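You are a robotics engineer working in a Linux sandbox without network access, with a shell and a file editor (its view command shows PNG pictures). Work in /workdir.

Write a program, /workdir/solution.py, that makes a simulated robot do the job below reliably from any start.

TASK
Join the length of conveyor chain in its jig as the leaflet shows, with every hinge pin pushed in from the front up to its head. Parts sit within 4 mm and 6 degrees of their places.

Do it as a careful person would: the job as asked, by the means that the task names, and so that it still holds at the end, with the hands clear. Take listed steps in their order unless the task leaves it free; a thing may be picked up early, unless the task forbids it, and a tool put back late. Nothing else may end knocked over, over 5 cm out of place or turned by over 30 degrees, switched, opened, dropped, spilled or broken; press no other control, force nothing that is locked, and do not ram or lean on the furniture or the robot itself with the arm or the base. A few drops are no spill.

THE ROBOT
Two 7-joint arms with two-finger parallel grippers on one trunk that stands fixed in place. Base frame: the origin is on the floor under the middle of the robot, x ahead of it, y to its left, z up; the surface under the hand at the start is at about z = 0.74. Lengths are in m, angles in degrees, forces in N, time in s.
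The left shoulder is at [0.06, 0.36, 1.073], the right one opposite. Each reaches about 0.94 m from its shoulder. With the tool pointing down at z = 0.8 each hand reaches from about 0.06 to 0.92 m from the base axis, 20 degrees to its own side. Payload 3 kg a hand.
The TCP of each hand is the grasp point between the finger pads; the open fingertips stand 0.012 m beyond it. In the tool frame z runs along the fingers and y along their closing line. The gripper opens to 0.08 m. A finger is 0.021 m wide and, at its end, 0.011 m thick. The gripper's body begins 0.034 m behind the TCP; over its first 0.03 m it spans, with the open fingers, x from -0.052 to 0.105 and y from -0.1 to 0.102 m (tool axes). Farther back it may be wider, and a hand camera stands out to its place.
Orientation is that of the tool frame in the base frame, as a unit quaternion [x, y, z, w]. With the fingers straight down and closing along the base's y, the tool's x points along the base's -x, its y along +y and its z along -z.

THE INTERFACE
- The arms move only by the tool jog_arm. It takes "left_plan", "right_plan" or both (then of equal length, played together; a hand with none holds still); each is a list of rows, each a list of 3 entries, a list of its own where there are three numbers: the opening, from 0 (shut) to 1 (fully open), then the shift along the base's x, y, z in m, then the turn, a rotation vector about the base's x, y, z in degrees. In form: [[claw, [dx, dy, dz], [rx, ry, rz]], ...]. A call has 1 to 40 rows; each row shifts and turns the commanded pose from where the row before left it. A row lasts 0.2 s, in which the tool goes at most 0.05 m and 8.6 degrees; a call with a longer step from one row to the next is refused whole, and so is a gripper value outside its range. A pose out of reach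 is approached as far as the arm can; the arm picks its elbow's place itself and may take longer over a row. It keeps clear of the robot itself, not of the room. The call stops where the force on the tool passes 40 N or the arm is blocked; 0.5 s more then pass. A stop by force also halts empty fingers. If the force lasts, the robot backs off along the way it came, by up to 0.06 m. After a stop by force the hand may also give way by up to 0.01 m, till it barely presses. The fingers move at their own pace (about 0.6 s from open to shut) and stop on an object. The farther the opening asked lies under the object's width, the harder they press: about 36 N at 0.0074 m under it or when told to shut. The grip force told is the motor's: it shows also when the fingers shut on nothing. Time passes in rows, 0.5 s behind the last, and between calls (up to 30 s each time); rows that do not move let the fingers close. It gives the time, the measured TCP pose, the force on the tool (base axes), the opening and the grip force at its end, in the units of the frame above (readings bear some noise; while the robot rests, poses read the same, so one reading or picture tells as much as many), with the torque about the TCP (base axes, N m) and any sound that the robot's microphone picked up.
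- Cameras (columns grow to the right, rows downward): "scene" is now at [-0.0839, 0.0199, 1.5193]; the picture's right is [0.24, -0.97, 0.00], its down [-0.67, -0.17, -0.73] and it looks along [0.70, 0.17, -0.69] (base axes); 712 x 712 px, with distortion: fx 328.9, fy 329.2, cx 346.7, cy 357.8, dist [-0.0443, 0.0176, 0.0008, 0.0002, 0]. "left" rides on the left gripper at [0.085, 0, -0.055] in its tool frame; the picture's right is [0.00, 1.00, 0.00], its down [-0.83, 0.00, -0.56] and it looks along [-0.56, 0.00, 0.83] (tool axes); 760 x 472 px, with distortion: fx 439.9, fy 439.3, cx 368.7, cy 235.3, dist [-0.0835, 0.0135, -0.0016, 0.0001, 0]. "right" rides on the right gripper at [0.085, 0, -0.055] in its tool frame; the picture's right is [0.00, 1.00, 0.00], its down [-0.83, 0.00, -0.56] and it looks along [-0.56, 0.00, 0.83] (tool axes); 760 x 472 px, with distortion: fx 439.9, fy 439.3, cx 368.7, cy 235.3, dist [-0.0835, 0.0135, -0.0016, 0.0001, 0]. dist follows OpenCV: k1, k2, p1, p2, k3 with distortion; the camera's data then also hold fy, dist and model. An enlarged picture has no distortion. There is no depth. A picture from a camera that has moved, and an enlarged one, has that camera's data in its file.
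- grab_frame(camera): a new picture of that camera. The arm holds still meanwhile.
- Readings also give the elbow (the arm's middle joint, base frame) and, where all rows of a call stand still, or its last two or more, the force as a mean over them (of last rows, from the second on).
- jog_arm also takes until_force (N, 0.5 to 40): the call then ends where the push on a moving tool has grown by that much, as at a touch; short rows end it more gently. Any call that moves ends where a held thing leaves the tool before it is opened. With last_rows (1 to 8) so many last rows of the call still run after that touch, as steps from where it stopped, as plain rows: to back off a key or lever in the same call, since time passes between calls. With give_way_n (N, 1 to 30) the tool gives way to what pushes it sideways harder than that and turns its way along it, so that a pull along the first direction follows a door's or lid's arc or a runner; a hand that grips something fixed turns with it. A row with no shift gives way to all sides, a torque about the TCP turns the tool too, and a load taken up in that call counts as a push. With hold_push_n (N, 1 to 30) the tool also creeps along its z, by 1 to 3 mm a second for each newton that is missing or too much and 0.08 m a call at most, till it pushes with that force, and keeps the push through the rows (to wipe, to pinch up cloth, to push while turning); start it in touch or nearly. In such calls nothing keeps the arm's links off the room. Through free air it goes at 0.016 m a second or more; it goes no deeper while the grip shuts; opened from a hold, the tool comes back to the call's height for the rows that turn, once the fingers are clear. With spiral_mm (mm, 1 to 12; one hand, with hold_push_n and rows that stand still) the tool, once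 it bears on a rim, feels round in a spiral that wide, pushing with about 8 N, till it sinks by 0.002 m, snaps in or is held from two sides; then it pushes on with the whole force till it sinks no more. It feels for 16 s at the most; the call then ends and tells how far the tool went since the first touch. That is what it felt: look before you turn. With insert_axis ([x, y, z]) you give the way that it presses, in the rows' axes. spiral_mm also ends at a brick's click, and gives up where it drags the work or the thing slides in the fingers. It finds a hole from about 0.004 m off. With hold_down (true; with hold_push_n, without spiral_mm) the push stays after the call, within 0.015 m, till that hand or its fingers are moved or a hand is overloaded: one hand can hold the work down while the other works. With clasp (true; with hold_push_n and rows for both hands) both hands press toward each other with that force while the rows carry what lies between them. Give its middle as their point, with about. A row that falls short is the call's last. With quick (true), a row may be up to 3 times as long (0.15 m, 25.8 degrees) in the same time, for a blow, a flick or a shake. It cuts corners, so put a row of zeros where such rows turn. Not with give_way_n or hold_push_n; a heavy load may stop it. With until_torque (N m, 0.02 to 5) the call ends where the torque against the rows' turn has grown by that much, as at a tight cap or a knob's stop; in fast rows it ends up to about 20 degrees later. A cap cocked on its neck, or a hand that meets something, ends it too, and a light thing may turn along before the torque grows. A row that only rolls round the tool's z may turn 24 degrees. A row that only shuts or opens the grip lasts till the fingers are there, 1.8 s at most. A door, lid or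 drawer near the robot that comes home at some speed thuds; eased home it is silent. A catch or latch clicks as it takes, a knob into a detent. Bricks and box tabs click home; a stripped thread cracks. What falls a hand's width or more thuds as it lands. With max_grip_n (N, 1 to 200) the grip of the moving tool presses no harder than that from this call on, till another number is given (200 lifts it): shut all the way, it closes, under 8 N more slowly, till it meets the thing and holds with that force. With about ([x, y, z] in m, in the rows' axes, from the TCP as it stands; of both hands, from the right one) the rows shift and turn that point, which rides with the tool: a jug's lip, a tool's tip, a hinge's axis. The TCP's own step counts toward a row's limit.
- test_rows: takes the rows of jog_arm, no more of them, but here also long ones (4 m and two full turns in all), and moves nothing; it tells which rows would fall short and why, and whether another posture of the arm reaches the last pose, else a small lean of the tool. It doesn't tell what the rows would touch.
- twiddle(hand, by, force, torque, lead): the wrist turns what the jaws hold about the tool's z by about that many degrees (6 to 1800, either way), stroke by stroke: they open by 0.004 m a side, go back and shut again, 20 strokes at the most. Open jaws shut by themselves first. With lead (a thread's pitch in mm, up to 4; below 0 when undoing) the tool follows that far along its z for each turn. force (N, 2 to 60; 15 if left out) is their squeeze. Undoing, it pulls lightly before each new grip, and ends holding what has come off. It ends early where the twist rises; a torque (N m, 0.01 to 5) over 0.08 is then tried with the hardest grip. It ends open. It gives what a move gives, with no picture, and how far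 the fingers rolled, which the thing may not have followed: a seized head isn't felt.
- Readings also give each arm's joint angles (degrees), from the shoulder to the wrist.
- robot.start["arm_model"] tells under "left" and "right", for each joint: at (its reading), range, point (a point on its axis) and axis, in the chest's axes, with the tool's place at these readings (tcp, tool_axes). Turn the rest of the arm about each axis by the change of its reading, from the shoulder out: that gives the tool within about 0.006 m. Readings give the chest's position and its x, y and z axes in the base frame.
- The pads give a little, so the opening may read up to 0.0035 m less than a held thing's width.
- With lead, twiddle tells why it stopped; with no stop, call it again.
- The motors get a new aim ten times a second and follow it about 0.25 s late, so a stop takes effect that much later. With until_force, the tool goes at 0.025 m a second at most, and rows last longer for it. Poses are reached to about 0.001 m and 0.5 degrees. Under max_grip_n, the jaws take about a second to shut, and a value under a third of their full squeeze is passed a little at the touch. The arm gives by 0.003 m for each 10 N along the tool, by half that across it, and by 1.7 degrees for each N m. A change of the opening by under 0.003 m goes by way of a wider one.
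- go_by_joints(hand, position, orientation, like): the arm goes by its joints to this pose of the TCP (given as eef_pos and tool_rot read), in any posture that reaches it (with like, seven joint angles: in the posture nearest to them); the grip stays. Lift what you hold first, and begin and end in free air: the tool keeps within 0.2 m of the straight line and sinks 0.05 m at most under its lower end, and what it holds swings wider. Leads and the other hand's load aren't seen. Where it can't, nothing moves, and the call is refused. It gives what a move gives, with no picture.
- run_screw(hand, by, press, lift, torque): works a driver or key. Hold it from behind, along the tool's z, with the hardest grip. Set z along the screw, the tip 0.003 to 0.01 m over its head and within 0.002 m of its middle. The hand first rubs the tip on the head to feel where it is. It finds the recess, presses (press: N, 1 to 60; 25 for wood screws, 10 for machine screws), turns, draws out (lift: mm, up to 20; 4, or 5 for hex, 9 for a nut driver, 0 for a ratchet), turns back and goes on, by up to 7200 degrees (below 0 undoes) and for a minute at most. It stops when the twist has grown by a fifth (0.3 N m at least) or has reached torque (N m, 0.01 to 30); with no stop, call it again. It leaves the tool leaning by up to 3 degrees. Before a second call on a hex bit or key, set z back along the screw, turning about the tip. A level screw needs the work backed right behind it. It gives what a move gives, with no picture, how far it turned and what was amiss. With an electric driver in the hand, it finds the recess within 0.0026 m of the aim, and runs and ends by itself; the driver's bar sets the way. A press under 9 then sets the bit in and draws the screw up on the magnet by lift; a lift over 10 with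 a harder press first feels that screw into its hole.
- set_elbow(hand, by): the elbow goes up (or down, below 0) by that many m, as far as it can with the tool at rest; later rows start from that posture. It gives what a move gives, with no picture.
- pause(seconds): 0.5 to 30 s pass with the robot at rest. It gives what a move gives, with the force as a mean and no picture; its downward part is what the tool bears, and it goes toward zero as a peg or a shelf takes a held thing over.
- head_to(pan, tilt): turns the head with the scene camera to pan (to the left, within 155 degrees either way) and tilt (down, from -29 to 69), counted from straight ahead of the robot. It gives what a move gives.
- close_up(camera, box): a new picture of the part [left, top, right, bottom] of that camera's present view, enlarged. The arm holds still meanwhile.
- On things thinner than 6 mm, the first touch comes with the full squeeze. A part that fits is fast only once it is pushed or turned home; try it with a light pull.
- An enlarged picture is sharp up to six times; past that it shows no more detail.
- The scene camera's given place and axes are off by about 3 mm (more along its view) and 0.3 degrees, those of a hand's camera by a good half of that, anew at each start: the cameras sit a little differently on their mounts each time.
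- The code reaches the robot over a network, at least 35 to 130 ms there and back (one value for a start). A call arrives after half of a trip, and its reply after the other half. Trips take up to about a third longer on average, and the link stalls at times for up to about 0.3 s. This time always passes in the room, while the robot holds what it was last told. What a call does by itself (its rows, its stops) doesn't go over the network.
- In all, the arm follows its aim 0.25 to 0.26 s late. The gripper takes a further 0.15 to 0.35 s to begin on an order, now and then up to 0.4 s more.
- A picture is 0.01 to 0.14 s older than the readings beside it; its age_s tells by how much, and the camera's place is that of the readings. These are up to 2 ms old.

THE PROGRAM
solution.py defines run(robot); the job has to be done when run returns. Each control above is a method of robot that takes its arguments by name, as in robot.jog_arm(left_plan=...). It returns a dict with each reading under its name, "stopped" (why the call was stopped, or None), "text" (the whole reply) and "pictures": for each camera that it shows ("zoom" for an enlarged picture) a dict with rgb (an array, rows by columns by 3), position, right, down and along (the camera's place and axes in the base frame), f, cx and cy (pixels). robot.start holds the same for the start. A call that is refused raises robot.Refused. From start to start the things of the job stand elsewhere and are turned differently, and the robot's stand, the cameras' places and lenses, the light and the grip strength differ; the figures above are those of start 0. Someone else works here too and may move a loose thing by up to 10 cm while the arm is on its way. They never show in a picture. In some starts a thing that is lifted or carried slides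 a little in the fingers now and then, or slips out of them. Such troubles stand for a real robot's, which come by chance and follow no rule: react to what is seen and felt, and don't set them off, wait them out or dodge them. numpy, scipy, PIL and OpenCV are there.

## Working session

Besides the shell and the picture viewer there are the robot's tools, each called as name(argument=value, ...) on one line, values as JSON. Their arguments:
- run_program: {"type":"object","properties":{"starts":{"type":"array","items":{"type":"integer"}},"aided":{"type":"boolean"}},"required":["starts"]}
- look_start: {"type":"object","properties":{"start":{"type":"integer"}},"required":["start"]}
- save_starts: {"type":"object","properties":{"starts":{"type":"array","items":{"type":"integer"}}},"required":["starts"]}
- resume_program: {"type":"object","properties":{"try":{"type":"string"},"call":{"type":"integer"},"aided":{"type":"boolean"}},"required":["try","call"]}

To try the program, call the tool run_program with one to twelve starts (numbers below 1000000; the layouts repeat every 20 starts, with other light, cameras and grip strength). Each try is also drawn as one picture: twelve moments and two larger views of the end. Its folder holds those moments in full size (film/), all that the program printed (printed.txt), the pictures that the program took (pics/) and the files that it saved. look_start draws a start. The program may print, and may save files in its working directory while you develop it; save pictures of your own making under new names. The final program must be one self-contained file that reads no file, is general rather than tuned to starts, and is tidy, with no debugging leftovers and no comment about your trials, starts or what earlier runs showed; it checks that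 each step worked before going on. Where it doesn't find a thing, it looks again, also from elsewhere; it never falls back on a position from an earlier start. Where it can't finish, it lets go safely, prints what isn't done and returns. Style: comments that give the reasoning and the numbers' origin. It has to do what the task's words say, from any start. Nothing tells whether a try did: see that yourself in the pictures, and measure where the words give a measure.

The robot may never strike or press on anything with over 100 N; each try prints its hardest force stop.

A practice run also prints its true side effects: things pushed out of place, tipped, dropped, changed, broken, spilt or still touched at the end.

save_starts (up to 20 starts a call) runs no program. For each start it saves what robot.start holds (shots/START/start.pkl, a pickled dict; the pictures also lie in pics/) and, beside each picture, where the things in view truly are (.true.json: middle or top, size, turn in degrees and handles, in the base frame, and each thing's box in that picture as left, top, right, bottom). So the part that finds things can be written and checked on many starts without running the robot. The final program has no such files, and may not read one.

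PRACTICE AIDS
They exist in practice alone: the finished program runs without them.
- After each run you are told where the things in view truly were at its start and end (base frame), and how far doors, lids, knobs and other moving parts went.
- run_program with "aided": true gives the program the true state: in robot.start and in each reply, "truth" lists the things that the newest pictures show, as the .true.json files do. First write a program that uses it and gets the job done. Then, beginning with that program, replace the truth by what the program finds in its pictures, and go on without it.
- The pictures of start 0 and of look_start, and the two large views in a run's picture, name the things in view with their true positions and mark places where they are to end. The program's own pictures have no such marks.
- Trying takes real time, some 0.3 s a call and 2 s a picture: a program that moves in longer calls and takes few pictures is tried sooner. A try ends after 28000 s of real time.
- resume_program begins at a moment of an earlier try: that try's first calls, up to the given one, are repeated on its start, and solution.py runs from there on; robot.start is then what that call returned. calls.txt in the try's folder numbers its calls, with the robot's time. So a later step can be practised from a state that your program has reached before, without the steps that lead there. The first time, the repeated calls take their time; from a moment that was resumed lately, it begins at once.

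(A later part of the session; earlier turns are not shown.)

```bash
cd /workdir && ls -la . src dev && cat dev/build.sh && wc -l src/*.py && cat src/p1_geometry.py
```

```text
.:
total 132
drwxr-xr-x  9 agent agent  4096 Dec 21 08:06 .
drwxr-xr-x 22 root  root   4096 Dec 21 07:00 ..
drwxr-xr-x  2 agent agent  4096 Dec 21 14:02 __pycache__
drwxr-xr-x  2 agent agent  4096 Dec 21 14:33 dev
drwxr-xr-x  2 agent agent  4096 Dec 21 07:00 pics
drwxr-xr-x 78 agent agent  4096 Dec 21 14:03 runs
drwxr-xr-x 22 agent agent  4096 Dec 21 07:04 shots
-rw-r--r--  1 agent agent 95798 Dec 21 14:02 solution.py
drwxr-xr-x  2 agent agent  4096 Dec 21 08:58 src
drwxr-xr-x  3 agent agent  4096 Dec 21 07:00 start0

dev:
total 21340
drwxr-xr-x 2 agent agent    4096 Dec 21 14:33 .
drwxr-xr-x 9 agent agent    4096 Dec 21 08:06 ..
-rw-r--r-- 1 agent agent 1750447 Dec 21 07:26 b.png
-rwxr-xr-x 1 agent agent     167 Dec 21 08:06 build.sh
-rw-r--r-- 1 agent agent    1382 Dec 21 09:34 core.py
-rw-r--r-- 1 agent agent    1965 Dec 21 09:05 dbg.py
-rw-r--r-- 1 agent agent    1675 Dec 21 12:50 drop.py
-rw-r--r-- 1 agent agent      29 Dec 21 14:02 dropn.py
-rw-r--r-- 1 agent agent    5062 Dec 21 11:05 e20.py
-rw-r--r-- 1 agent agent    5187 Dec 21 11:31 e21.py
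-rw-r--r-- 1 agent agent    3771 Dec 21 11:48 e22.py
-rw-r--r-- 1 agent agent    6129 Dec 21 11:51 e23.py
-rw-r--r-- 1 agent agent    1286 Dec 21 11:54 e24.py
-rw-r--r-- 1 agent agent    2101 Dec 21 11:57 e25.py
-rw-r--r-- 1 agent agent   12349 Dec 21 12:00 e26.py
-rw-r--r-- 1 agent agent    1046 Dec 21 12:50 e27.py
-rw-r--r-- 1 agent agent    6467 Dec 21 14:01 e28.py
-rw-r--r-- 1 agent agent    1421 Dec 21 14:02 e29.py
-rw-r--r-- 1 agent agent    2335 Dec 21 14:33 e30.py
-rw-r--r-- 1 agent agent     406 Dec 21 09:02 ed.py
-rw-r--r-- 1 agent agent    2017 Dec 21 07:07 exp1.py
-rw-r--r-- 1 agent agent    1363 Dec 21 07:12 exp2.py
-rw-r--r-- 1 agent agent    1044 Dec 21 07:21 exp3.py
-rw-r--r-- 1 agent agent    4232 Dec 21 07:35 exp4.py
-rw-r--r-- 1 agent agent    7701 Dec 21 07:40 exp5.py
-rw-r--r-- 1 agent agent     636 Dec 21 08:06 exp6.py
-rw-r--r-- 1 agent agent    2497 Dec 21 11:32 exp7.py
-rw-r--r-- 1 agent agent     987 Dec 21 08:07 hand.py
-rw-r--r-- 1 agent agent    2845 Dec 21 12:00 hooks.py
-rw-r--r-- 1 agent agent   50111 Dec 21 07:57 layouts.pkl
-rw-r--r-- 1 agent agent 8880128 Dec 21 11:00 leaf.npy
-rwxr-xr-x 1 agent agent     316 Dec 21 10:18 lg.sh
-rw-r--r-- 1 agent agent    2103 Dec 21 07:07 lib0.py
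-rw-r--r-- 1 agent agent    1100 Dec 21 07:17 m2.py
-rw-r--r-- 1 agent agent    4596 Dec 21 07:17 measure.py
-rw-r--r-- 1 agent agent     542 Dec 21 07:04 mont.py
-rw-r--r-- 1 agent agent 3115026 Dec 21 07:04 mont_left.png
-rw-r--r-- 1 agent agent 3075555 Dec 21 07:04 mont_right.png
-rw-r--r-- 1 agent agent 4518213 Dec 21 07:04 mont_scene.png
-rw-r--r-- 1 agent agent     911 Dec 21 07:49 ov.py
-rw-r--r-- 1 agent agent     851 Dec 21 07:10 sheet.py
-rw-r--r-- 1 agent agent   75235 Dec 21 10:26 solution_015.py
-rw-r--r-- 1 agent agent   81988 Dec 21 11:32 solution_021.py
-rw-r--r-- 1 agent agent     979 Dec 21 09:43 t1.py
-rw-r--r-- 1 agent agent     651 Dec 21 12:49 t_drift.py
-rw-r--r-- 1 agent agent     856 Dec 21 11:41 t_drop.py
-rw-r--r-- 1 agent agent    1945 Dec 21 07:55 t_find.py
-rw-r--r-- 1 agent agent     742 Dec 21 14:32 t_hem.py
-rw-r--r-- 1 agent agent     649 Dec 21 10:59 t_lf.py
-rw-r--r-- 1 agent agent    1106 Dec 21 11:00 t_lf2.py
-rw-r--r-- 1 agent agent     838 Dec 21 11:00 t_lf3.py
-rw-r--r-- 1 agent agent     912 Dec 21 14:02 t_match.py
-rw-r--r-- 1 agent agent    1791 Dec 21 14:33 t_mc.py
-rw-r--r-- 1 agent agent    1194 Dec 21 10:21 t_nb.py
-rw-r--r-- 1 agent agent    1174 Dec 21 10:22 t_nb2.py
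-rw-r--r-- 1 agent agent    1248 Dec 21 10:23 t_nb3.py
-rw-r--r-- 1 agent agent    2786 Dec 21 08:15 t_plan.py
-rw-r--r-- 1 agent agent    1546 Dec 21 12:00 t_right.py
-rw-r--r-- 1 agent agent     828 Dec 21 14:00 t_t3.py
-rw-r--r-- 1 agent agent    1097 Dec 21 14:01 t_t4.py
-rw-r--r-- 1 agent agent    1196 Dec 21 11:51 t_tumb.py
-rw-r--r-- 1 agent agent    1356 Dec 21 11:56 t_tumb2.py
-rw-r--r-- 1 agent agent     761 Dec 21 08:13 t_why.py
-rw-r--r-- 1 agent agent    1421 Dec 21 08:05 top.py
-rw-r--r-- 1 agent agent    4177 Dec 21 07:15 vis0.py
-rw-r--r-- 1 agent agent     480 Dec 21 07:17 x.npy
-rw-r--r-- 1 agent agent    1470 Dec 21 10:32 x_hull.py

src:
total 104
drwxr-xr-x 2 agent agent  4096 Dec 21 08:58 .
drwxr-xr-x 9 agent agent  4096 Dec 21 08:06 ..
-rw-r--r-- 1 agent agent 10510 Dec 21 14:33 p1_geometry.py
-rw-r--r-- 1 agent agent  7889 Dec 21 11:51 p2_vision.py
-rw-r--r-- 1 agent agent 13737 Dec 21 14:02 p2b_find.py
-rw-r--r-- 1 agent agent  9408 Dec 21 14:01 p3_robot.py
-rw-r--r-- 1 agent agent 47960 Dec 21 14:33 p4_job.py
#!/bin/sh
cd /workdir && cat src/p1_geometry.py src/p2_vision.py src/p2b_find.py src/p3_robot.py src/p4_job.py "$@" > solution.py && python3 -m py_compile solution.py
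  239 src/p1_geometry.py
  143 src/p2_vision.py
  250 src/p2b_find.py
  187 src/p3_robot.py
  894 src/p4_job.py
 1713 total
import collections
import contextlib
import copy
import functools
import itertools

import cv2
import numpy as np
from scipy.spatial import ConvexHull
from scipy.spatial.transform import Rotation

inv, norm = np.linalg.inv, np.linalg.norm


# ------------------------------------------------------------------------------------------------
# Poses: 4 x 4 matrices, in mm and degrees
# ------------------------------------------------------------------------------------------------

def pose(place=(0, 0, 0), axes=np.eye(3)):
    T = np.eye(4)
    T[:3, :3], T[:3, 3] = axes, place
    return T


def shift(x=0.0, y=0.0, z=0.0):
    return pose((x, y, z))


def turn(x=0.0, y=0.0, z=0.0):
    return pose(axes=Rotation.from_rotvec([x, y, z], degrees=True).as_matrix())


def nudge(six):
    return shift(*six[:3]) @ turn(*six[3:])


def rotvec(T):
    return Rotation.from_matrix(T[:3, :3]).as_rotvec(degrees=True)


def offset(A, B):
    """B as seen from A: shift and rotation vector."""
    T = inv(A) @ B
    return np.r_[T[:3, 3], rotvec(T)]


def apply(T, points):
    return np.asarray(points, float) @ T[:3, :3].T + T[:3, 3]


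def heading(vector):
    return np.degrees(np.arctan2(vector[1], vector[0]))


def wrap(angle):
    return (angle + 180) % 360 - 180


def unit(vectors):
    return vectors / np.maximum(norm(vectors, axis=-1, keepdims=True), 1e-12)


def apart(A, B):
    """Distance of two poses as seen from above."""
    return norm(A[:2, 3] - B[:2, 3])


def upright(T):
    """The pose with its tilt taken out."""
    return shift(*T[:3, 3]) @ turn(z=heading(T[:, 0]))


DOWN = turn(y=180)      # fingers straight down, closing along y, the camera's side toward -x


# ------------------------------------------------------------------------------------------------
# Shapes
# ------------------------------------------------------------------------------------------------

class Solid:
    """A convex body. Parts are lists of these, both to match pictures and to keep clear."""

    def __init__(self, points, bevel=0.0):
        self.points, self.bevel = np.asarray(points, float), bevel
        hull = ConvexHull(self.points)
        faces = hull.equations
        self.planes = np.unique(faces.round(6), axis=0)
        edges = []
        for i, (corners, neighbours) in enumerate(zip(hull.simplices, hull.neighbors)):
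            for k, j in enumerate(neighbours):
                if j > i and faces[i, :3] @ faces[j, :3] < 0.9999:
                    edges.append([*self.points[np.delete(corners, k)], faces[i, :3], faces[j, :3]])
        self.edges = np.array(edges)
        self.skin = np.unique(np.concatenate([np.linspace(a, b, int(norm(b - a) // 8) + 2)
                                              for a, b in self.edges[:, :2]]).round(1), axis=0)

    def distance(self, points):
        """How far the points lie outside (never more than they do); below 0 inside."""
        return (points @ self.planes[:, :3].T + self.planes[:, 3]).max(-1)

    def hides(self, points, eye):
        """Whether the body lies between each point and the eye."""
        height = points @ self.planes[:, :3].T + self.planes[:, 3]
        slope = (eye - points) @ self.planes[:, :3].T
        crossing = -height / np.where(np.abs(slope) < 1e-9, 1e-9, slope)
        enters = np.where(slope < 0, crossing, 0).max(1)
        leaves = np.where(slope >= 0, crossing, 1).min(1)
        return np.maximum(enters, 0) < np.minimum(leaves, 1)

    def outline(self, eye, step):
        """Samples of the edges that show from the eye: points, directions along and outward, and
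        whether the edge is on the silhouette."""
        a, b, n1, n2 = self.edges.transpose(1, 0, 2)
        front1, front2 = ((eye - a) * n1).sum(1) > 0, ((eye - a) * n2).sum(1) > 0
        bend = (n1 * n2).sum(1)
        sharp, rim = bend < 0.8, front1 ^ front2
        shown = np.flatnonzero(rim | (sharp & front1))
        counts = np.maximum(1, norm(b - a, axis=1)[shown] // step).astype(int)
        e = np.repeat(shown, counts)
        share = np.concatenate([(np.arange(n) + 0.5) / n for n in counts])
        points, along = a[e] + (b - a)[e] * share[:, None], unit((b - a)[e])
        mitre = (n1 + n2)[e]
        across = unit(np.cross(along, eye - points))
        across *= np.sign((across * mitre).sum(1))[:, None]
        outward = np.where(rim[e, None], across, unit(mitre))
        # A rounded edge shows a little inside the sharp corner.
        points += self.bevel * sharp[e, None] * (outward - mitre / (1 + bend[e, None]))
        return points, along, outward, rim[e]


def box(x, y, z, bevel=0.0):
    return Solid(list(itertools.product(x, y, z)), bevel)


def lug(side, y):
    """A hinge lug: round about its hole, flat where it joins the link's body."""
    arc = np.radians(np.linspace(-90, 90, 13))
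    profile = [(PITCH / 2 + 7.4 * np.cos(a), AXIS_Z + 7.45 * np.sin(a)) for a in arc] + [(11.9, 0), (11.9, 14.9)]
    return Solid([(side * x, v, z) for x, z in profile for v in y], 0.4)


def turned(profile, bevel=0.0):
    """A round body about the y axis, from (y, radius) pairs."""
    arc = np.radians(np.arange(0, 360, 15))
    return Solid([(r * np.cos(a), y, r * np.sin(a)) for y, r in profile for a in arc], bevel)


class Part:
    """What a thing looks like: its solids and the colour that sets it off."""

    def __init__(self, colour, solids):
        self.colour, self.solids = colour, solids
        self.points = np.concatenate([s.points for s in solids])
        self.middle = (self.points.min(0) + self.points.max(0)) / 2


# All sizes were measured in close-ups from several sides.
# Link: origin under its middle, +x toward the tongue, the fork at -x, the hinge holes along y.
PITCH, AXIS_Z, LINK_WIDTH = 40.0, 7.5, 56.0
LINK_BODY = [box((-11.9, 11.9), (-27.9, 27.9), (0, 14.9), 0.4),
             lug(1, (-13.4, 13.4)), lug(-1, (13.9, 27.9)), lug(-1, (-27.9, -13.9))]
PLAIN = Part('white', LINK_BODY + [box((-9.05, 9.05), (-23.9, 23.9), (14.9, 16.75), 0.4)])
FLIGHT = Part('blue', LINK_BODY + [box((-2.85, 2.85), (-27.65, 27.65), (14.9, 44.0), 0.4)])

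# Pin: origin under its head, +y toward the tip.
PIN_LENGTH, HEAD_LENGTH, HEAD_WIDTH = 54.8, 8.6, 10.8
PIN = Part('red', [turned([(-HEAD_LENGTH, HEAD_WIDTH / 2), (0, HEAD_WIDTH / 2)], 0.5),
                   turned([(0, 2.9), (50.3, 2.9), (PIN_LENGTH, 1.5)])])

# Jig: origin on the bed in the corner of the back rail and the left stop, +x along the chain, +y back.
JIG_LENGTH, BED_HEIGHT, RAIL_HEIGHT = 339.7, 30.0, 6.0
JIG = Part('yellow', [box((-21.2, 358.9), (0, 12.2), (0, 5.3), 0.5),
                      box((-21.2, 0), (-56.3, -0.3), (0, 5.1), 0.5),
                      box((0, 14.8), (-40.3, -16.6), (0, 5.4), 0.5),
                      box((JIG_LENGTH, 358.9), (-56.3, -0.3), (0, 5.1), 0.5)])

JIG_BODY = [box((-22, 360), (-56.5, 12.5), (-BED_HEIGHT, 0)), box((-47, 385), (-58, 14), (-BED_HEIGHT, -21)), *JIG.solids]
LINK_PLACES = [shift(28 + PITCH * i, -28.3) for i in range(8)]
FORK_HOLE = shift(-PITCH / 2, -LINK_WIDTH / 2, AXIS_Z)      # a pin that is home, seen from the link

# Leaflet: an A3 sheet on a stand. Origin under the middle of its front edge, +y back.
LEAFLET_LEAN = 26.8
# Strokes on the sheet (across and up, from and to) along its title and drawings, and over blank paper.
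LEAFLET_INK = [(-192, 287, 42, 287), (-188, 234, -110, 219), (-73, 204, -5, 194), (-62, 225, -38, 223), (32, 224, 195, 197),
               (-183, 141, -5, 106), (3, 148, 178, 111), (-195, 58, -120, 40), (-86, 64, 38, 36), (62, 50, 193, 50)]
LEAFLET_BLANK = [(60, 287, 200, 287), (-185, 256, -60, 256), (-195, 198, -95, 198), (-180, 168, -60, 168), (18, 172, 165, 172),
                 (-195, 105, -105, 105), (-90, 88, 45, 88), (62, 75, 200, 75), (-195, 16, 200, 16), (18, 254, 165, 254),
                 (-206, 75, -206, 270), (206, 10, 206, 270), (-104, 22, -104, 90), (52, 22, 52, 80)]
# It is found to about 10 mm, so the body to keep clear of is that much larger.
LEAFLET = [Solid([(x, y, z) for x in (-222, 222) for y, z in ((-12, 0), (134, 290), (205, 0))])]

# The hand, in the tool frame, with about 2 mm to spare: its body (measured by nudging a flight with it, as it
# is thicker than it looks), the box on its back, the camera on its stalk, and the wrist.
CAMERA = pose((85, 0, -55), np.array([[0, 1, 0], [-0.828, 0, -0.561], [-0.561, 0, 0.828]]).T)
HAND = [Solid([(x, side * y, z) for side in (1, -1) for xs, y, z in (
            ((-33, 33), 102, -33), ((-44, 36), 65, -33), ((-36, 35), 105, -56), ((-54, 47), 70, -56),
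            ((-36, 36), 107, -105), ((-56, 50), 70, -105)) for x in xs]),
        box((-55, -20), (-19, 19), (-80, -38)),
        Solid([(x, y, z) for x, z in ((95, -42), (111, -64), (90, -82), (30, -102), (30, -82), (76, -55))
               for y in (-15, 15)]),
        box((-80, 80), (-80, 80), (-300, -105))]
FINGERTIP = 12.0


@functools.lru_cache(maxsize=None)
def fingers(opening, margin=0.0):
    sections = [(FINGERTIP + margin, 9.5, 12), (-4, 10.5, 13.5), (-22, 11, 26), (-34, 11, 27)]
    return [Solid([(x, side * (opening / 2 + y), z) for z, half, thick in part
                   for x in (-half - margin, half + margin) for y in (-margin, thick + margin)])
            for side in (1, -1) for part in (sections[:2], sections[1:])]


class Line:
    """A single edge that always shows; it stands in for a solid."""

    def __init__(self, start, end, outward):
        self.points, self.outward = np.linspace(start, end, 12), np.tile(outward, (12, 1))

    def outline(self, eye, step):
        return self.points, unit(np.gradient(self.points, axis=0)), self.outward, np.ones(12, bool)

    def hides(self, points, eye):
        return np.zeros(len(points), bool)


# The end and the outer side of each black fingertip when the hand is open: the mean of 80 cameras' pictures.
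RUBBER_TIPS = Part('black', [line for side in (1, -1) for line in (
    Line((9.4, side * 42, 9.55), (9.4, side * 47.5, 9.55), (0, 0, 1)),
    Line((9.4, side * 49.3, 8), (9.4, side * 49.3, -3), (0, side, 0)))])


def gap(bodies, others):
    """About the least distance between two lists of (pose, solids); below 0 if they overlap."""
    least = np.inf
    for (A, first), (B, second) in itertools.product(bodies, others):
        for T, skins, solids in ((inv(B) @ A, first, second), (inv(A) @ B, second, first)):
            points = apply(T, np.concatenate([s.skin for s in skins]))
            least = min(least, *(s.distance(points).min() for s in solids))
    return least
```

```bash
cd /workdir && cat src/p2_vision.py
```

```text
# ------------------------------------------------------------------------------------------------
# Pictures: the outline of a part's model is laid on the edges that a picture shows
# ------------------------------------------------------------------------------------------------

def camera_pose(picture):
    u, _, v = np.linalg.svd(np.array([picture['right'], picture['down'], picture['along']]).T)
    return pose(np.array(picture['position']) * 1000, u @ v)


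class View:
    """An undistorted picture, its camera's pose and the things known to stand in its way."""

    def __init__(self, picture, T, blockers=()):
        self.pose, self.blockers = T, list(blockers)
        self.focus, self.centre = picture['f'], np.array([picture['cx'], picture['cy']])
        self.size = np.array(picture['rgb'].shape[1::-1])
        self.rgb = cv2.GaussianBlur(picture['rgb'].astype(np.float32), (0, 0), 0.8)
        # Table, bed and plain links are all grey, so the median pixel shows the colour cast.
        sample = self.rgb[::6, ::6].reshape(-1, 3) + 1
        self.rgb /= np.median(sample / sample.mean(1, keepdims=True), axis=0)
        self.rgb *= 150 / max(np.percentile(sample.mean(1), 85), 30)
        self.planes = {}

    def plane(self, colour):
        """One grey-scale picture in which things of that colour are bright."""
        if colour not in self.planes:
            weights = {'white': (1 / 3,) * 3, 'black': (-1 / 3,) * 3, 'yellow': (0.5, 0.5, -1),
                       'red': (1, -0.5, -0.5), 'blue': (-0.5, -0.5, 1)}[colour]
            self.planes[colour] = self.rgb @ np.array(weights, np.float32)
        return self.planes[colour]

    def project(self, points):
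        q = (points - self.pose[:3, 3]) @ self.pose[:3, :3]
        return self.centre + self.focus * q[..., :2] / np.maximum(q[..., 2:], 1)

    def inside(self, pixels, margin=2):
        return ((pixels > margin) & (pixels < self.size - 1 - margin)).all(-1)

    def at_height(self, pixels, z):
        """Where the rays through these pixels cross a level plane."""
        flat = (np.asarray(pixels, float) - self.centre) / self.focus
        rays = np.concatenate([flat, np.ones_like(flat[..., :1])], -1) @ self.pose[:3, :3].T
        return self.pose[:3, 3] + rays * ((z - self.pose[2, 3]) / np.minimum(rays[..., 2:], -1e-3))

    def sample(self, image, pixels):
        grid = pixels.reshape(len(pixels), -1, 2).astype(np.float32)
        values = cv2.remap(image, grid[..., 0], grid[..., 1], cv2.INTER_LINEAR, borderMode=cv2.BORDER_REPLICATE)
        return values.reshape(pixels.shape[:-1] + image.shape[2:])

    def hidden(self, points, others=()):
        """Which points (base frame) lie behind a blocker or behind one of the other (pose, solids)."""
        covered = np.zeros(len(points), bool)
        for T, solids in self.blockers + list(others):
            local, eye = apply(inv(T), points), apply(inv(T), self.pose[:3, 3])
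            for solid in solids:
                covered |= solid.hides(local, eye)
        return covered


class Edges:
    """For each visible sample of a part's outline, the nearest clear edge within `reach` mm."""

    def __init__(self, view, part, T, reach, others=()):
        self.view = view
        eye = apply(inv(T), view.pose[:3, 3])
        points, along, outward, rim = map(np.concatenate, zip(*[s.outline(eye, 1.5) for s in part.solids]))
        pixels = view.project(apply(T, points))
        # Just outside a rounded edge, so that a solid doesn't hide its own outline.
        keep = view.inside(pixels) & ~view.hidden(apply(T, points + 0.7 * outward), [(T, part.solids), *others])
        if part.colour in ('yellow', 'red'):        # their inner edges are too faint to trust
            keep &= rim
        points, along, outward, rim, pixels = points[keep], along[keep], outward[keep], rim[keep], pixels[keep]
        self.expected = len(points)
        self.points, self.pixels, self.normals, self.scale = points, pixels, pixels, np.zeros(0)
        if not self.expected:
            return
        tangent = unit(view.project(apply(T, points + 0.1 * along)) - pixels)
        normal = tangent[:, ::-1] * [1, -1]
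        normal *= np.where(((view.project(apply(T, points + 0.1 * outward)) - pixels) * normal).sum(1) < 0, -1, 1)[:, None]
        scale = view.focus / norm(eye - points, axis=1)                     # pixels per mm
        span = int(max(2, reach * np.median(scale))) + 1
        steps = np.arange(-span - 2, span + 3)
        grid = (pixels[:, None, None] + steps[:, None, None] * normal[:, None, None]
                + np.array([-2, 0, 2])[:, None] * tangent[:, None, None])
        fall = self.fall(part.colour, grid)
        if part.colour == 'white':                  # lit or shaded, it may be brighter or darker than the table
            fall = np.abs(fall)
        elif part.colour == 'blue':
            fall = np.where(rim[:, None], np.maximum(fall, 0), 0) + np.abs(self.fall('white', grid)) / 2
        before, middle, after = fall[:, :-2], fall[:, 1:-1], fall[:, 2:]
        strength = np.where((middle >= before) & (middle > after) & (middle > 1.0), middle, 0)
        best = (np.sqrt(strength) * np.exp(-(steps[2:-2] / span) ** 2)).argmax(1)
        before, middle, after, strength = (a[np.arange(len(best)), best] for a in (before, middle, after, strength))
        found = steps[2:-2][best] + 0.5 * (before - after) / np.minimum(before - 2 * middle + after, -1e-6)
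        good = strength > 0
        self.points, self.normals, self.scale = points[good], normal[good], scale[good]
        self.pixels = (pixels + found[:, None] * normal)[good]

    def fall(self, colour, grid):
        profile = self.view.sample(self.view.plane(colour), grid).mean(2)
        return (profile[:, :-2] - profile[:, 2:]) / 2

    def misses(self, T):
        """How far (mm) the model's outline lies from each edge."""
        return ((self.view.project(apply(T, self.points)) - self.pixels) * self.normals).sum(1) / self.scale


def robust_step(misses, x, spread, width):
    """Gauss-Newton on the misses; those beyond `width` count less, and x stays within about `spread`."""
    for _ in range(3):
        r = misses(x)
        slopes = np.array([(misses(x + dx) - r) / 0.01 for dx in 0.01 * np.eye(len(x))]).T
        # An edge is found to 0.1 mm, but neighbouring samples err alike, so each counts as good to 1 mm only.
        weight = 1 / (1 + (r / width) ** 2) ** 2
        x = x - np.linalg.solve(slopes.T @ (slopes * weight[:, None]) + np.diag(1 / spread ** 2),
                                slopes.T @ (weight * r) + x / spread ** 2)
    return x


def fit(view, part, guess, spread, reaches=(3, 2, 1.2, 0.7), others=()):
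    """The part's pose near the guess in a view (or in a list of them), and the share of its visible outline that
    lies on an edge. `spread` is how far off the guess may be, along and about the part's own axes."""
    x, spread, views = np.zeros(6), np.array(spread, float), view if isinstance(view, list) else [view]

    def misses(x):
        return np.concatenate([e.misses(guess @ nudge(x)) for e in edges])

    for reach in reaches:
        for _ in range(3):
            edges = [Edges(view, part, guess @ nudge(x), reach, others) for view in views]
            if any(e.expected < 12 or not len(e.points) for e in edges):
                return guess, 0.0
            before, x = x, robust_step(misses, x, spread, reach / 2.5)
            if norm(x - before) < reach / 4:
                break
    close = np.abs(misses(x)) < np.maximum(0.3, 0.7 / np.concatenate([e.scale for e in edges]))
    return guess @ nudge(x), close.sum() / sum(e.expected for e in edges)


def best_fit(view, part, guesses, spread, reaches=(3, 2, 1.2, 0.7), others=()):
    return max((fit(view, part, guess, spread, reaches, others) for guess in guesses), key=lambda found: found[1])
```

```bash
cd /workdir && cat src/p2b_find.py
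```

```text
# ------------------------------------------------------------------------------------------------
# Finding things in a picture of any camera
# ------------------------------------------------------------------------------------------------

class Thing:
    def __init__(self, part, T, match=1.0):
        self.part, self.pose, self.match = part, T, match

    @property
    def middle(self):
        return apply(self.pose, self.part.middle)

    @property
    def body(self):
        return self.pose, self.part.solids

    def is_at(self, other):
        """Whether the two are too close to be different things."""
        return self.part is other.part and norm((self.middle - other.middle)[:2]) < (12 if self.part is PIN else 25)


def blobs(mask, smallest=12):
    """The outlines of the mask's patches."""
    contours = cv2.findContours(mask.astype(np.uint8), cv2.RETR_CCOMP, cv2.CHAIN_APPROX_NONE)[0]
    return [c[:, 0] for c in contours if -cv2.contourArea(c, oriented=True) >= smallest]


def coloured(view, colour, share):
    """Where the colour makes up that share of the brightness; shade doesn't change this much."""
    return view.plane(colour) > share * view.rgb.max(2) + 4


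def rectangle(view, outline, z):
    """The level rectangle at height z that looks like the outline: pose (x is the long side), length, width."""
    (x, y), (length, width), angle = cv2.minAreaRect(view.at_height(outline, z)[:, :2].astype(np.float32))
    if width > length:
        length, width, angle = width, length, angle + 90
    return shift(x, y, z) @ turn(z=angle), length, width


def grain(view, point):
    """Millimetres per pixel there."""
    return norm(view.pose[:3, 3] - point) / view.focus


def distinct(things):
    """The best match at each place, the best first."""
    kept = []
    for thing in sorted(things, key=lambda t: -t.match):
        if not any(thing.is_at(other) for other in kept):
            kept.append(thing)
    return kept


def find_jig(view, table):
    """The yellow rail and stops. One end is enough, since an arm may hide the other."""
    found = []
    for outline in blobs(coloured(view, 'yellow', 0.22), 40):
        T, length, width = rectangle(view, outline, table + BED_HEIGHT + RAIL_HEIGHT)
        if not (150 < length < 410 and 50 < width < 95 and 200 < norm(T[:2, 3]) < 1200):
            continue
        if T[:2, 1] @ T[:2, 3] < 0:         # the rail is on the side away from the robot
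            T = T @ turn(z=180)
        guesses = [T @ shift(x, width / 2 - 12, -RAIL_HEIGHT) for x in (21 - length / 2, length / 2 - 357)]
        found.append(Thing(JIG, *best_fit(view, JIG, guesses, (8, 8, 5, 0.1, 0.1, 3), (10, 6, 3))))
    found = distinct(found)
    return found[0].pose if found and found[0].match > 0.4 else None


def refine(view, part, guesses, others=()):
    """The best fit for a thing that rests on something level, with a search as wide as the view is coarse."""
    blur = grain(view, guesses[0][:3, 3])
    spread = (6, 6, 0.15, 0.15, 0.01, 8) if part is PIN else (6, 6, 1.5, 0.3, 0.3, 8)
    T, _ = best_fit(view, part, guesses, spread, (3 + 2 * blur, 2 + blur), others)
    return Thing(part, *fit(view, part, T, spread, (1.2 + blur, 0.6 + blur), others))


def find_plain(view, z, wanted):
    """Plain links that lie upright on the height z, by the dark pad inside their white rim."""
    grey = view.plane('white')
    size = int(30 / grain(view, view.at_height(view.size / 2, z))) | 1         # wider than the pad
    darkness = grey / (cv2.morphologyEx(grey, cv2.MORPH_CLOSE, np.ones((size, size), np.uint8)) + 1)
    pads = []
    for level in (0.45, 0.58, 0.7):
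        for outline in blobs(darkness < level):
            T, length, width = rectangle(view, outline, z + 16)
            area = cv2.contourArea(view.at_height(outline, z + 16)[:, :2].astype(np.float32))
            if 41 < length < 54 and 13 < width < 23 and area > 0.78 * length * width and wanted(T):
                pads.append(Thing(PLAIN, T @ shift(z=-16), area / length / width))
    return [refine(view, PLAIN, [pad.pose @ turn(z=90), pad.pose @ turn(z=-90)]) for pad in distinct(pads)]


def silhouette(view, part, T, corner, shape):
    image = np.zeros(shape, np.uint8)
    for solid in part.solids:
        hull = cv2.convexHull(((view.project(apply(T, solid.points)) - corner) * 8).astype(np.int32))
        cv2.fillConvexPoly(image, hull, 1, shift=3)
    return image


def match_silhouette(view, part, outline, z, rests):
    """Tries each way of resting at every heading on the patch. Gives (overlap, pose), the best first."""
    margin = np.ptp(outline, axis=0).max() // 3
    corner = outline.min(0) - margin
    shape = tuple((outline.max(0) + margin - corner)[::-1])
    patch = cv2.fillPoly(np.zeros(shape, np.uint8), [outline - corner], 1)

    def middle(image):
        m = cv2.moments(image, True)
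        return view.at_height(corner + np.array([m['m10'], m['m01']]) / max(m['m00'], 1), z + 12) * [1, 1, 0]

    goal, results = middle(patch), []
    for rest, angle in itertools.product(rests, range(0, 360, 10)):
        T = shift(*goal[:2], z) @ turn(z=angle) @ rest
        T = shift(*goal - middle(silhouette(view, part, T, corner, shape))) @ T
        image = silhouette(view, part, T, corner, shape)
        results.append(((image & patch).sum() / (image | patch).sum(), T))
    return sorted(results, key=lambda result: -result[0])


def find_flights(view, z, wanted):
    """Flight links on the height z, by their blue silhouette."""
    found = []
    for outline in blobs(coloured(view, 'blue', 0.25), 60):
        T, length, width = rectangle(view, outline, z + 12)
        if 45 < length < 125 and 30 < width < 90 and wanted(T):
            results = match_silhouette(view, FLIGHT, outline, z, [np.eye(4)])
            if results[0][0] > 0.72:
                # The flight hides one end, so the silhouette alone may have the link the wrong way round.
                found.append(refine(view, FLIGHT, [T @ turn(z=angle) for _, T in results[:3] for angle in (0, 180)]))
    return found


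def find_pins(view, z, droop, wanted):
    """Pins whose head's middle is at the height z, with the tip that many degrees lower."""
    found = []
    for outline in blobs(coloured(view, 'red', 0.3)):
        T, length, width = rectangle(view, outline, z)
        if 55 < length < 80 and 7 < width < 21 and wanted(T):
            # The enclosing rectangle leans on one side of the head, so take the patch's own axis.
            points = view.at_height(outline, z)
            T = shift(*T[:3, 3]) @ turn(z=heading(np.linalg.svd(points - points.mean(0), full_matrices=False)[2][0]))
            heads = [T @ turn(z=angle) @ shift(y=(HEAD_LENGTH - PIN_LENGTH) / 2) for angle in (90, -90)]
            found.append(refine(view, PIN, [head @ turn(x=-droop) for head in heads]))
    return found


def find_again(view, thing):
    """The thing near where it is thought to be, however it lies."""
    spread = (3, 3, 2, 3, 0.01 if thing.part is PIN else 3, 3)
    return Thing(thing.part, *fit(view, thing.part, thing.pose, spread, (4, 2.5, 1.2, 0.7)))


def new_edges(view, colour, known, scale):
    """For six directions, how clear an edge (0 to 3) runs within a pixel of each pixel of the picture shrunk by
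    `scale`. The outlines of the known (pose, solids) are left out."""
    image, eye = cv2.GaussianBlur(view.plane(colour), (0, 0), 0.3 / scale), view.pose[:3, 3]
    gx, gy = (cv2.Sobel(image, cv2.CV_32F, *order) / 8 / scale for order in ((1, 0), (0, 1)))
    free = np.ones(image.shape, np.uint8)
    for T, solids in known:
        points = apply(T, np.concatenate([solid.outline(apply(inv(T), eye), 1.0)[0] for solid in solids]))
        for pixel in view.project(points[~view.hidden(points + 2 * unit(eye - points), known)]):
            cv2.circle(free, pixel.clip(-99, 9999).round().astype(int).tolist(), int(1.2 / scale), 0, -1)
    maps = []
    for angle in np.radians(np.arange(0, 180, 30)):
        across, along = gx * np.cos(angle) + gy * np.sin(angle), gy * np.cos(angle) - gx * np.sin(angle)
        clear = np.clip(0.6 * np.abs(across) - 0.9 * np.abs(along) - 0.9, 0, 3) * free     # the table's grain stays at 0
        wide = cv2.dilate(clear, np.ones((int(2 / scale) | 1,) * 2, np.uint8))
        maps.append(cv2.resize(wide, None, fx=scale, fy=scale, interpolation=cv2.INTER_AREA).round().astype(np.uint8))
    return maps


def merit(share, samples):
    """Clutter matches about 0.3 of any outline, and a short outline more easily than a long one."""
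    return (share - 0.3) * samples ** 0.5


def guess_tumbled(view, part, table, known, clutter):
    """Likely poses of a part that lies anyhow. A link's outline, as seen from 80 sides and at 36 turns each,
    is slid over the picture, less the clutter in it; a pin's colour gives it away, all but its height."""
    if part is PIN:
        return [t.pose for z in range(5, 60, 6) for t in find_pins(view, table + z, 0, lambda T: True)]
    heights = table + 15, table + 48
    scale = grain(view, view.at_height(view.centre, heights[0])) / 2        # to 2 mm a pixel
    maps = new_edges(view, part.colour, known, scale)
    rows, columns = maps[0].shape
    pixels = np.indices((rows, columns)).reshape(2, -1)[::-1].T / scale
    covered = view.hidden(view.at_height(pixels, table + 1), clutter).reshape(rows, columns)
    maps = [np.pad(edges * ~covered, 40) for edges in maps]
    guesses = []
    for k, z in itertools.product(range(80), heights):      # the golden angle spreads the sides evenly
        side = turn(x=np.degrees(np.arccos(1 - (k + 0.5) / 40))) @ turn(z=137.5 * k) @ shift(*-part.middle)
        side = shift(z=view.pose[2, 3] - z) @ side
        eye = inv(side)[:3, 3]
        points, along, outward, _ = map(np.concatenate, zip(*[s.outline(eye, 4.0) for s in part.solids]))
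        shown = np.flatnonzero(~np.any([s.hides(points + 0.7 * outward, eye) for s in part.solids], axis=0))
        some = shown[np.linspace(0, len(shown) - 1, 64).astype(int)]
        starts, ends = (q[:, :2] @ [1, 1j] / q[:, 2] for q in (apply(side, points[some]), apply(side, (points + along)[some])))
        for angle in range(0, 360, 10):
            spots = starts * np.exp(1j * np.radians(angle)) * view.focus * scale + (40.5 + 40.5j)
            directions = np.round((np.angle(ends - starts, deg=True) + angle + 90) / 30).astype(int) % 6
            votes = np.zeros((rows, columns), np.uint8)
            for direction, x, y in zip(directions, spots.real.astype(int), spots.imag.astype(int)):
                votes += maps[direction][y:y + rows, x:x + columns]
            pixel = (np.array(np.unravel_index(votes.argmax(), votes.shape))[::-1] + 0.5) / scale
            ray = unit(np.r_[(pixel - view.centre) / view.focus, 1])
            toward = turn(*np.degrees(np.arccos(ray[2])) * unit(np.cross([0, 0, 1], ray)))
            guesses.append((merit(votes.max() / (3 * 64), len(shown)), view.pose @ toward @ turn(z=angle) @ side))
    return [T for _, T in sorted(guesses, key=lambda guess: -guess[0])[:25]]


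def find_tumbled(views, part, table, known, clutter):
    """A part that has fallen and lies anyhow, on the table or on the known bodies. It has to show in all the views."""
    best, score, spread = None, 0, np.array([15, 15, 15, 15, 0.01 if part is PIN else 15, 15])
    for view in views:
        for T in guess_tumbled(view, part, table, known, clutter):
            T, match = fit(view, part, T, spread / (5 if part is PIN else 1), (4, 2.5, 1.2))
            if match < 0.45:
                continue
            T = fit(views, part, T, spread, (6, 3, 1.5))[0]
            # The views disagree by about a millimetre, so each may set the part a little differently.
            match = min(fit(view, part, T, spread / 15, (1.5, 0.8))[1] for view in views)
            samples = min(Edges(view, part, T, 1).expected for view in views)
            new = all(norm(offset(P, T)[:3]) > 12 for P, solids in known if solids is part.solids)
            possible = apply(T, part.points)[:, 2].min() > table - 6 and gap([(T, part.solids)], known) > -7
            if new and possible and match > 0.58 and samples > (60 if part is PIN else 150) and merit(match, samples) > score:
                best, score = Thing(part, T, match), merit(match, samples)
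    return best


def find_leaflet(view, jig):
    """The leaflet's stand behind the jig: where the picture's light and dark agree best with the sheet's."""
    strokes = [(shade, np.linspace((a, 0, b), (c, 0, d), int(np.hypot(c - a, d - b) // 16) + 2))
               for shade, lines in ((-1.0, LEAFLET_INK), (1.0, LEAFLET_BLANK)) for a, b, c, d in lines]
    points = apply(turn(x=-LEAFLET_LEAN), np.concatenate([stroke for _, stroke in strokes]))
    shades = np.concatenate([np.full(len(stroke), shade) for shade, stroke in strokes])
    best, score = jig @ shift(JIG_LENGTH / 2, 220, -BED_HEIGHT), 0
    for span, step, turns in ((198, 9, np.arange(-30, 31, 3.0)), (14, 2, np.arange(-3, 3.1, 0.5))):
        smooth = cv2.GaussianBlur(view.plane('white'), (0, 0), (2 + step / 3) / grain(view, best[:3, 3]))
        places = apply(best, list(itertools.product(*[np.arange(-span, span + 1, step)] * 2, [0])))
        tried = []
        for angle in turns:
            axes = (best @ turn(z=angle))[:3, :3]
            grey = view.sample(smooth, view.project(places[:, None] + points @ axes.T))
            scores = unit(grey - grey.mean(1, keepdims=True)) @ unit(shades - shades.mean())
            tried.append((scores.max(), pose(places[scores.argmax()], axes)))
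        score, best = max(tried, key=lambda t: t[0])
    return best if score > 0.6 else None        # 0.9 with the whole sheet in view
```

```bash
cd /workdir && cat src/p3_robot.py
```

```text
# ------------------------------------------------------------------------------------------------
# The robot
# ------------------------------------------------------------------------------------------------

class Trouble(Exception):
    """A step didn't work; the table has to be looked at again."""


class Rig:
    """The robot and its newest readings."""

    def __init__(self, robot):
        self.robot, self.readings = robot, dict(robot.start)
        self.lenses = robot.start['pictures']
        self.scene_camera = camera_pose(self.lenses['scene'])
        self.scene_error = np.eye(4)

    def call(self, name, **arguments):
        try:
            reply = getattr(self.robot, name)(**arguments)
        except self.robot.Refused as refusal:
            raise Trouble(f'{name} was refused: {refusal}') from None
        self.readings.update(reply)
        return reply

    def close_up(self, name, camera, points):
        """An undistorted picture that takes in these points (None: all that the camera sees)."""
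        lens = self.lenses[name]
        size = np.array(lens['rgb'].shape[1::-1])
        low, high = np.zeros(2), size
        if points is not None:
            q = apply(inv(camera), points)
            flat = np.clip(q[:, :2] / np.maximum(q[:, 2:], 1), -1.2, 1.2)
            r2 = (flat ** 2).sum(1, keepdims=True)
            pixels = flat * (1 + lens['dist'][0] * r2 + lens['dist'][1] * r2 ** 2) * lens['f'] + [lens['cx'], lens['cy']]
            low = np.clip(pixels.min(0) - 8, 0, size - 60)
            high = np.clip(pixels.max(0) + 8, low + 60, size)
        return self.call('close_up', camera=name, box=[int(v) for v in (*low, *high)])['pictures']['zoom']

    def look(self, points=None):
        picture = self.close_up('scene', self.scene_camera, points)
        self.scene_camera = camera_pose(picture)
        return View(picture, self.scene_error @ self.scene_camera)


class Arm:
    # From the arm model: the wrist's middle lies 207 mm behind the TCP and 88 mm toward the shoulder,
    # and at most 718 mm from the shoulder. The last joint ends at -209 and 119; the elbow's swing takes up to 14.
    WRIST_BACK, WRIST_IN, STRETCH, ROLLS = 207, 88, 718, (-195, 105)

    def __init__(self, rig, name):
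        self.rig, self.name = rig, name
        self.shoulder = (np.array(rig.readings['chest position']) + rig.readings['arm_model'][name]['point'][0]) * 1000
        self.side = 1 if name == 'left' else -1     # the two arms count their joints in opposite senses
        self.camera, self.jig, self.first_jig = CAMERA, None, None      # measured by Job.calibrate
        self.aim = self.pose                        # rows count from the commanded pose, not from the measured one
        self.opening = 80.0
        self.parked = False

    def read(self, key):
        return self.rig.readings[f'{self.name}_{key}']

    @property
    def pose(self):
        axes = Rotation.from_quat(self.read('tool_rot')).as_matrix()
        return pose(np.array(self.read('eef_pos')) * 1000, axes)

    @property
    def width(self):
        return self.read('width') * 1000

    @property
    def twisted(self):
        """Whether the elbow has wandered far to the side."""
        return abs(self.read('joint angles')[2]) > 55

    def look(self, points=None):
        """The camera's place is taken from the tool's reading, so that seeing and moving share one frame."""
        picture = self.rig.close_up(self.name, self.pose @ self.camera, points)
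        return View(picture, self.pose @ self.camera, [(self.pose, fingers(round(self.width), 1.5))])

    def roll(self, T):
        """About what the last joint reads at that pose: the hand's heading less the arm's."""
        angle = self.side * (heading(T[:, 1]) - 90 - heading(T[:3, 3] - self.shoulder))
        return (angle + 225) % 360 - 225

    def spare_reach(self, T):
        """By how many mm the arm could reach farther; below 0 if it can't take the pose."""
        flange = T[:3, 3] - self.WRIST_BACK * T[:3, 2] - self.shoulder
        wrist = flange - self.WRIST_IN * unit(flange - (flange @ T[:3, 2]) * T[:3, 2])
        # The fingers have to point downward, and the wrist bends them 37 degrees toward the shoulder at most.
        points = T[2, 2] < -0.5 and T[:2, 2] @ unit(flange[:2]) > -0.6
        return self.STRETCH - norm(wrist) if points and self.ROLLS[0] < self.roll(T) < self.ROLLS[1] else -1

    def over(self, T):
        """Whether the hand is already about over that pose, and turned like it."""
        return apart(self.aim, T) < 25 and norm(offset(self.aim, T)[3:]) < 15

    def path(self, start, goal, step):
        """Poses on the straight way, turning the way round that the last joint allows."""
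        way = goal[:3, 3] - start[:3, 3]
        spin = wrap(heading(goal[:, 1]) - heading(start[:, 1]))
        if abs(spin) > 20:
            swing = wrap(heading(goal[:3, 3] - self.shoulder) - heading(start[:3, 3] - self.shoulder))
            spin += 360 * round((self.side * (self.roll(goal) - self.roll(start)) + swing - spin) / 360)
        tilt = rotvec(turn(z=-spin) @ goal @ inv(start))
        # A row turns 8.6 degrees at most. Downward it goes slowly, as the load could drop under the hand.
        count = int(max(norm(way) / step, -way[2] / 14, (abs(spin) + norm(tilt)) / 8)) + 1
        return [pose(start[:3, 3] + s * way, (turn(z=s * spin) @ turn(*s * tilt) @ start)[:3, :3])
                for s in np.arange(1, count + 1) / count]

    def jog(self, poses, **options):
        """Runs through the poses, one row each. Gives why it stopped short, or None."""
        self.parked = False
        for first in range(0, len(poses), 40):
            told = [self.aim] + poses[first:first + 40]
            rows = [[self.opening / 80, ((B[:3, 3] - A[:3, 3]) / 1000).tolist(), rotvec(B @ inv(A)).tolist()]
                    for A, B in zip(told, told[1:])]
            reply = self.rig.call('jog_arm', **{f'{self.name}_plan': rows}, **options)
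            self.aim = told[-1]
            if reply['stopped'] or 'out of reach' in reply['text']:
                self.aim = self.pose
                return reply['stopped'] or 'out of reach'
        return None

    def move(self, *goals, step=35.0):
        """A move through free air. A row of rest at each corner keeps the arm from cutting it, and two at the end
        let it settle: a picture is up to 0.14 s older than the readings."""
        poses = [self.aim]
        for goal in goals:
            if np.abs(offset(poses[-1], goal)).max() > 0.05:
                poses += self.path(poses[-1], goal, step) + [goal]
        stopped = self.jog(poses[1:] + poses[-1:]) if len(poses) > 1 else None
        if stopped:
            raise Trouble(f'the {self.name} arm stopped: {stopped}')

    def swing(self, goal):
        """A long move high in the air. Straight moves past the shoulder let the elbow wander off to the side,
        so this goes by the joints, into the posture with the elbow up."""
        like = [-self.side * heading(goal[:3, 3] - self.shoulder), 10, 0, 115, 0, 60, self.roll(goal)]
        try:
            self.rig.call('go_by_joints', hand=self.name, position=(goal[:3, 3] / 1000).tolist(),
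                          orientation=Rotation.from_matrix(goal[:3, :3]).as_quat().tolist(), like=like)
        except Trouble:
            self.move(goal, step=45)
        self.aim, self.parked = self.pose, False

    def creep(self, goal, force, step):
        """Goes toward the goal until the push has grown by `force` N. True if it touched."""
        poses = self.path(self.aim, goal, step)
        line = [self.aim] + self.path(self.aim, goal, 0.1)
        stopped = self.jog(poses, until_force=force)
        if stopped and 'as much as was asked' not in stopped:
            raise Trouble(f'the {self.name} arm stopped: {stopped}')
        if stopped:         # the commanded pose stays on the line, as far along as the tool got
            here = self.pose[:3, 3]
            self.aim = min(line, key=lambda T: norm(T[:3, 3] - here))
        return bool(stopped)

    def feel(self, way, force, step):
        return self.creep(shift(*way) @ self.aim, force, step)

    def inch(self, way, left, force):
        """Goes that way till left() mm are used up. The joints stick and then slip by up to 2 mm, so the first step
        ends short; going back after an overshoot would leave behind whatever was pushed along."""
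        for short in (1.5, 0.3, 0.3, 0.3):
            if left() > short + 0.3 and self.feel(way * (left() - short), force, 0.5):
                break

    def settle(self, goal, within, step=5.0, axes=np.eye(3)):
        """Friction in the joints leaves the tool up to 1 mm and 0.5 degrees off, so correct until it reads
        close enough along the given axes. True if it touched something on the way."""
        for _ in range(5):
            if self.creep(goal, 6, step):
                return True
            error, twist = axes.T @ axes @ (goal[:3, 3] - self.pose[:3, 3]), rotvec(goal @ inv(self.pose))
            if norm(error) < within and norm(twist) < 0.6:
                break
            self.aim = pose(self.aim[:3, 3] - 0.6 * error, (turn(*-0.6 * twist * (norm(twist) >= 0.6)) @ self.aim)[:3, :3])
        return False

    def grip(self, opening):
        self.opening = opening
        self.jog([self.aim])
        return self.width
```

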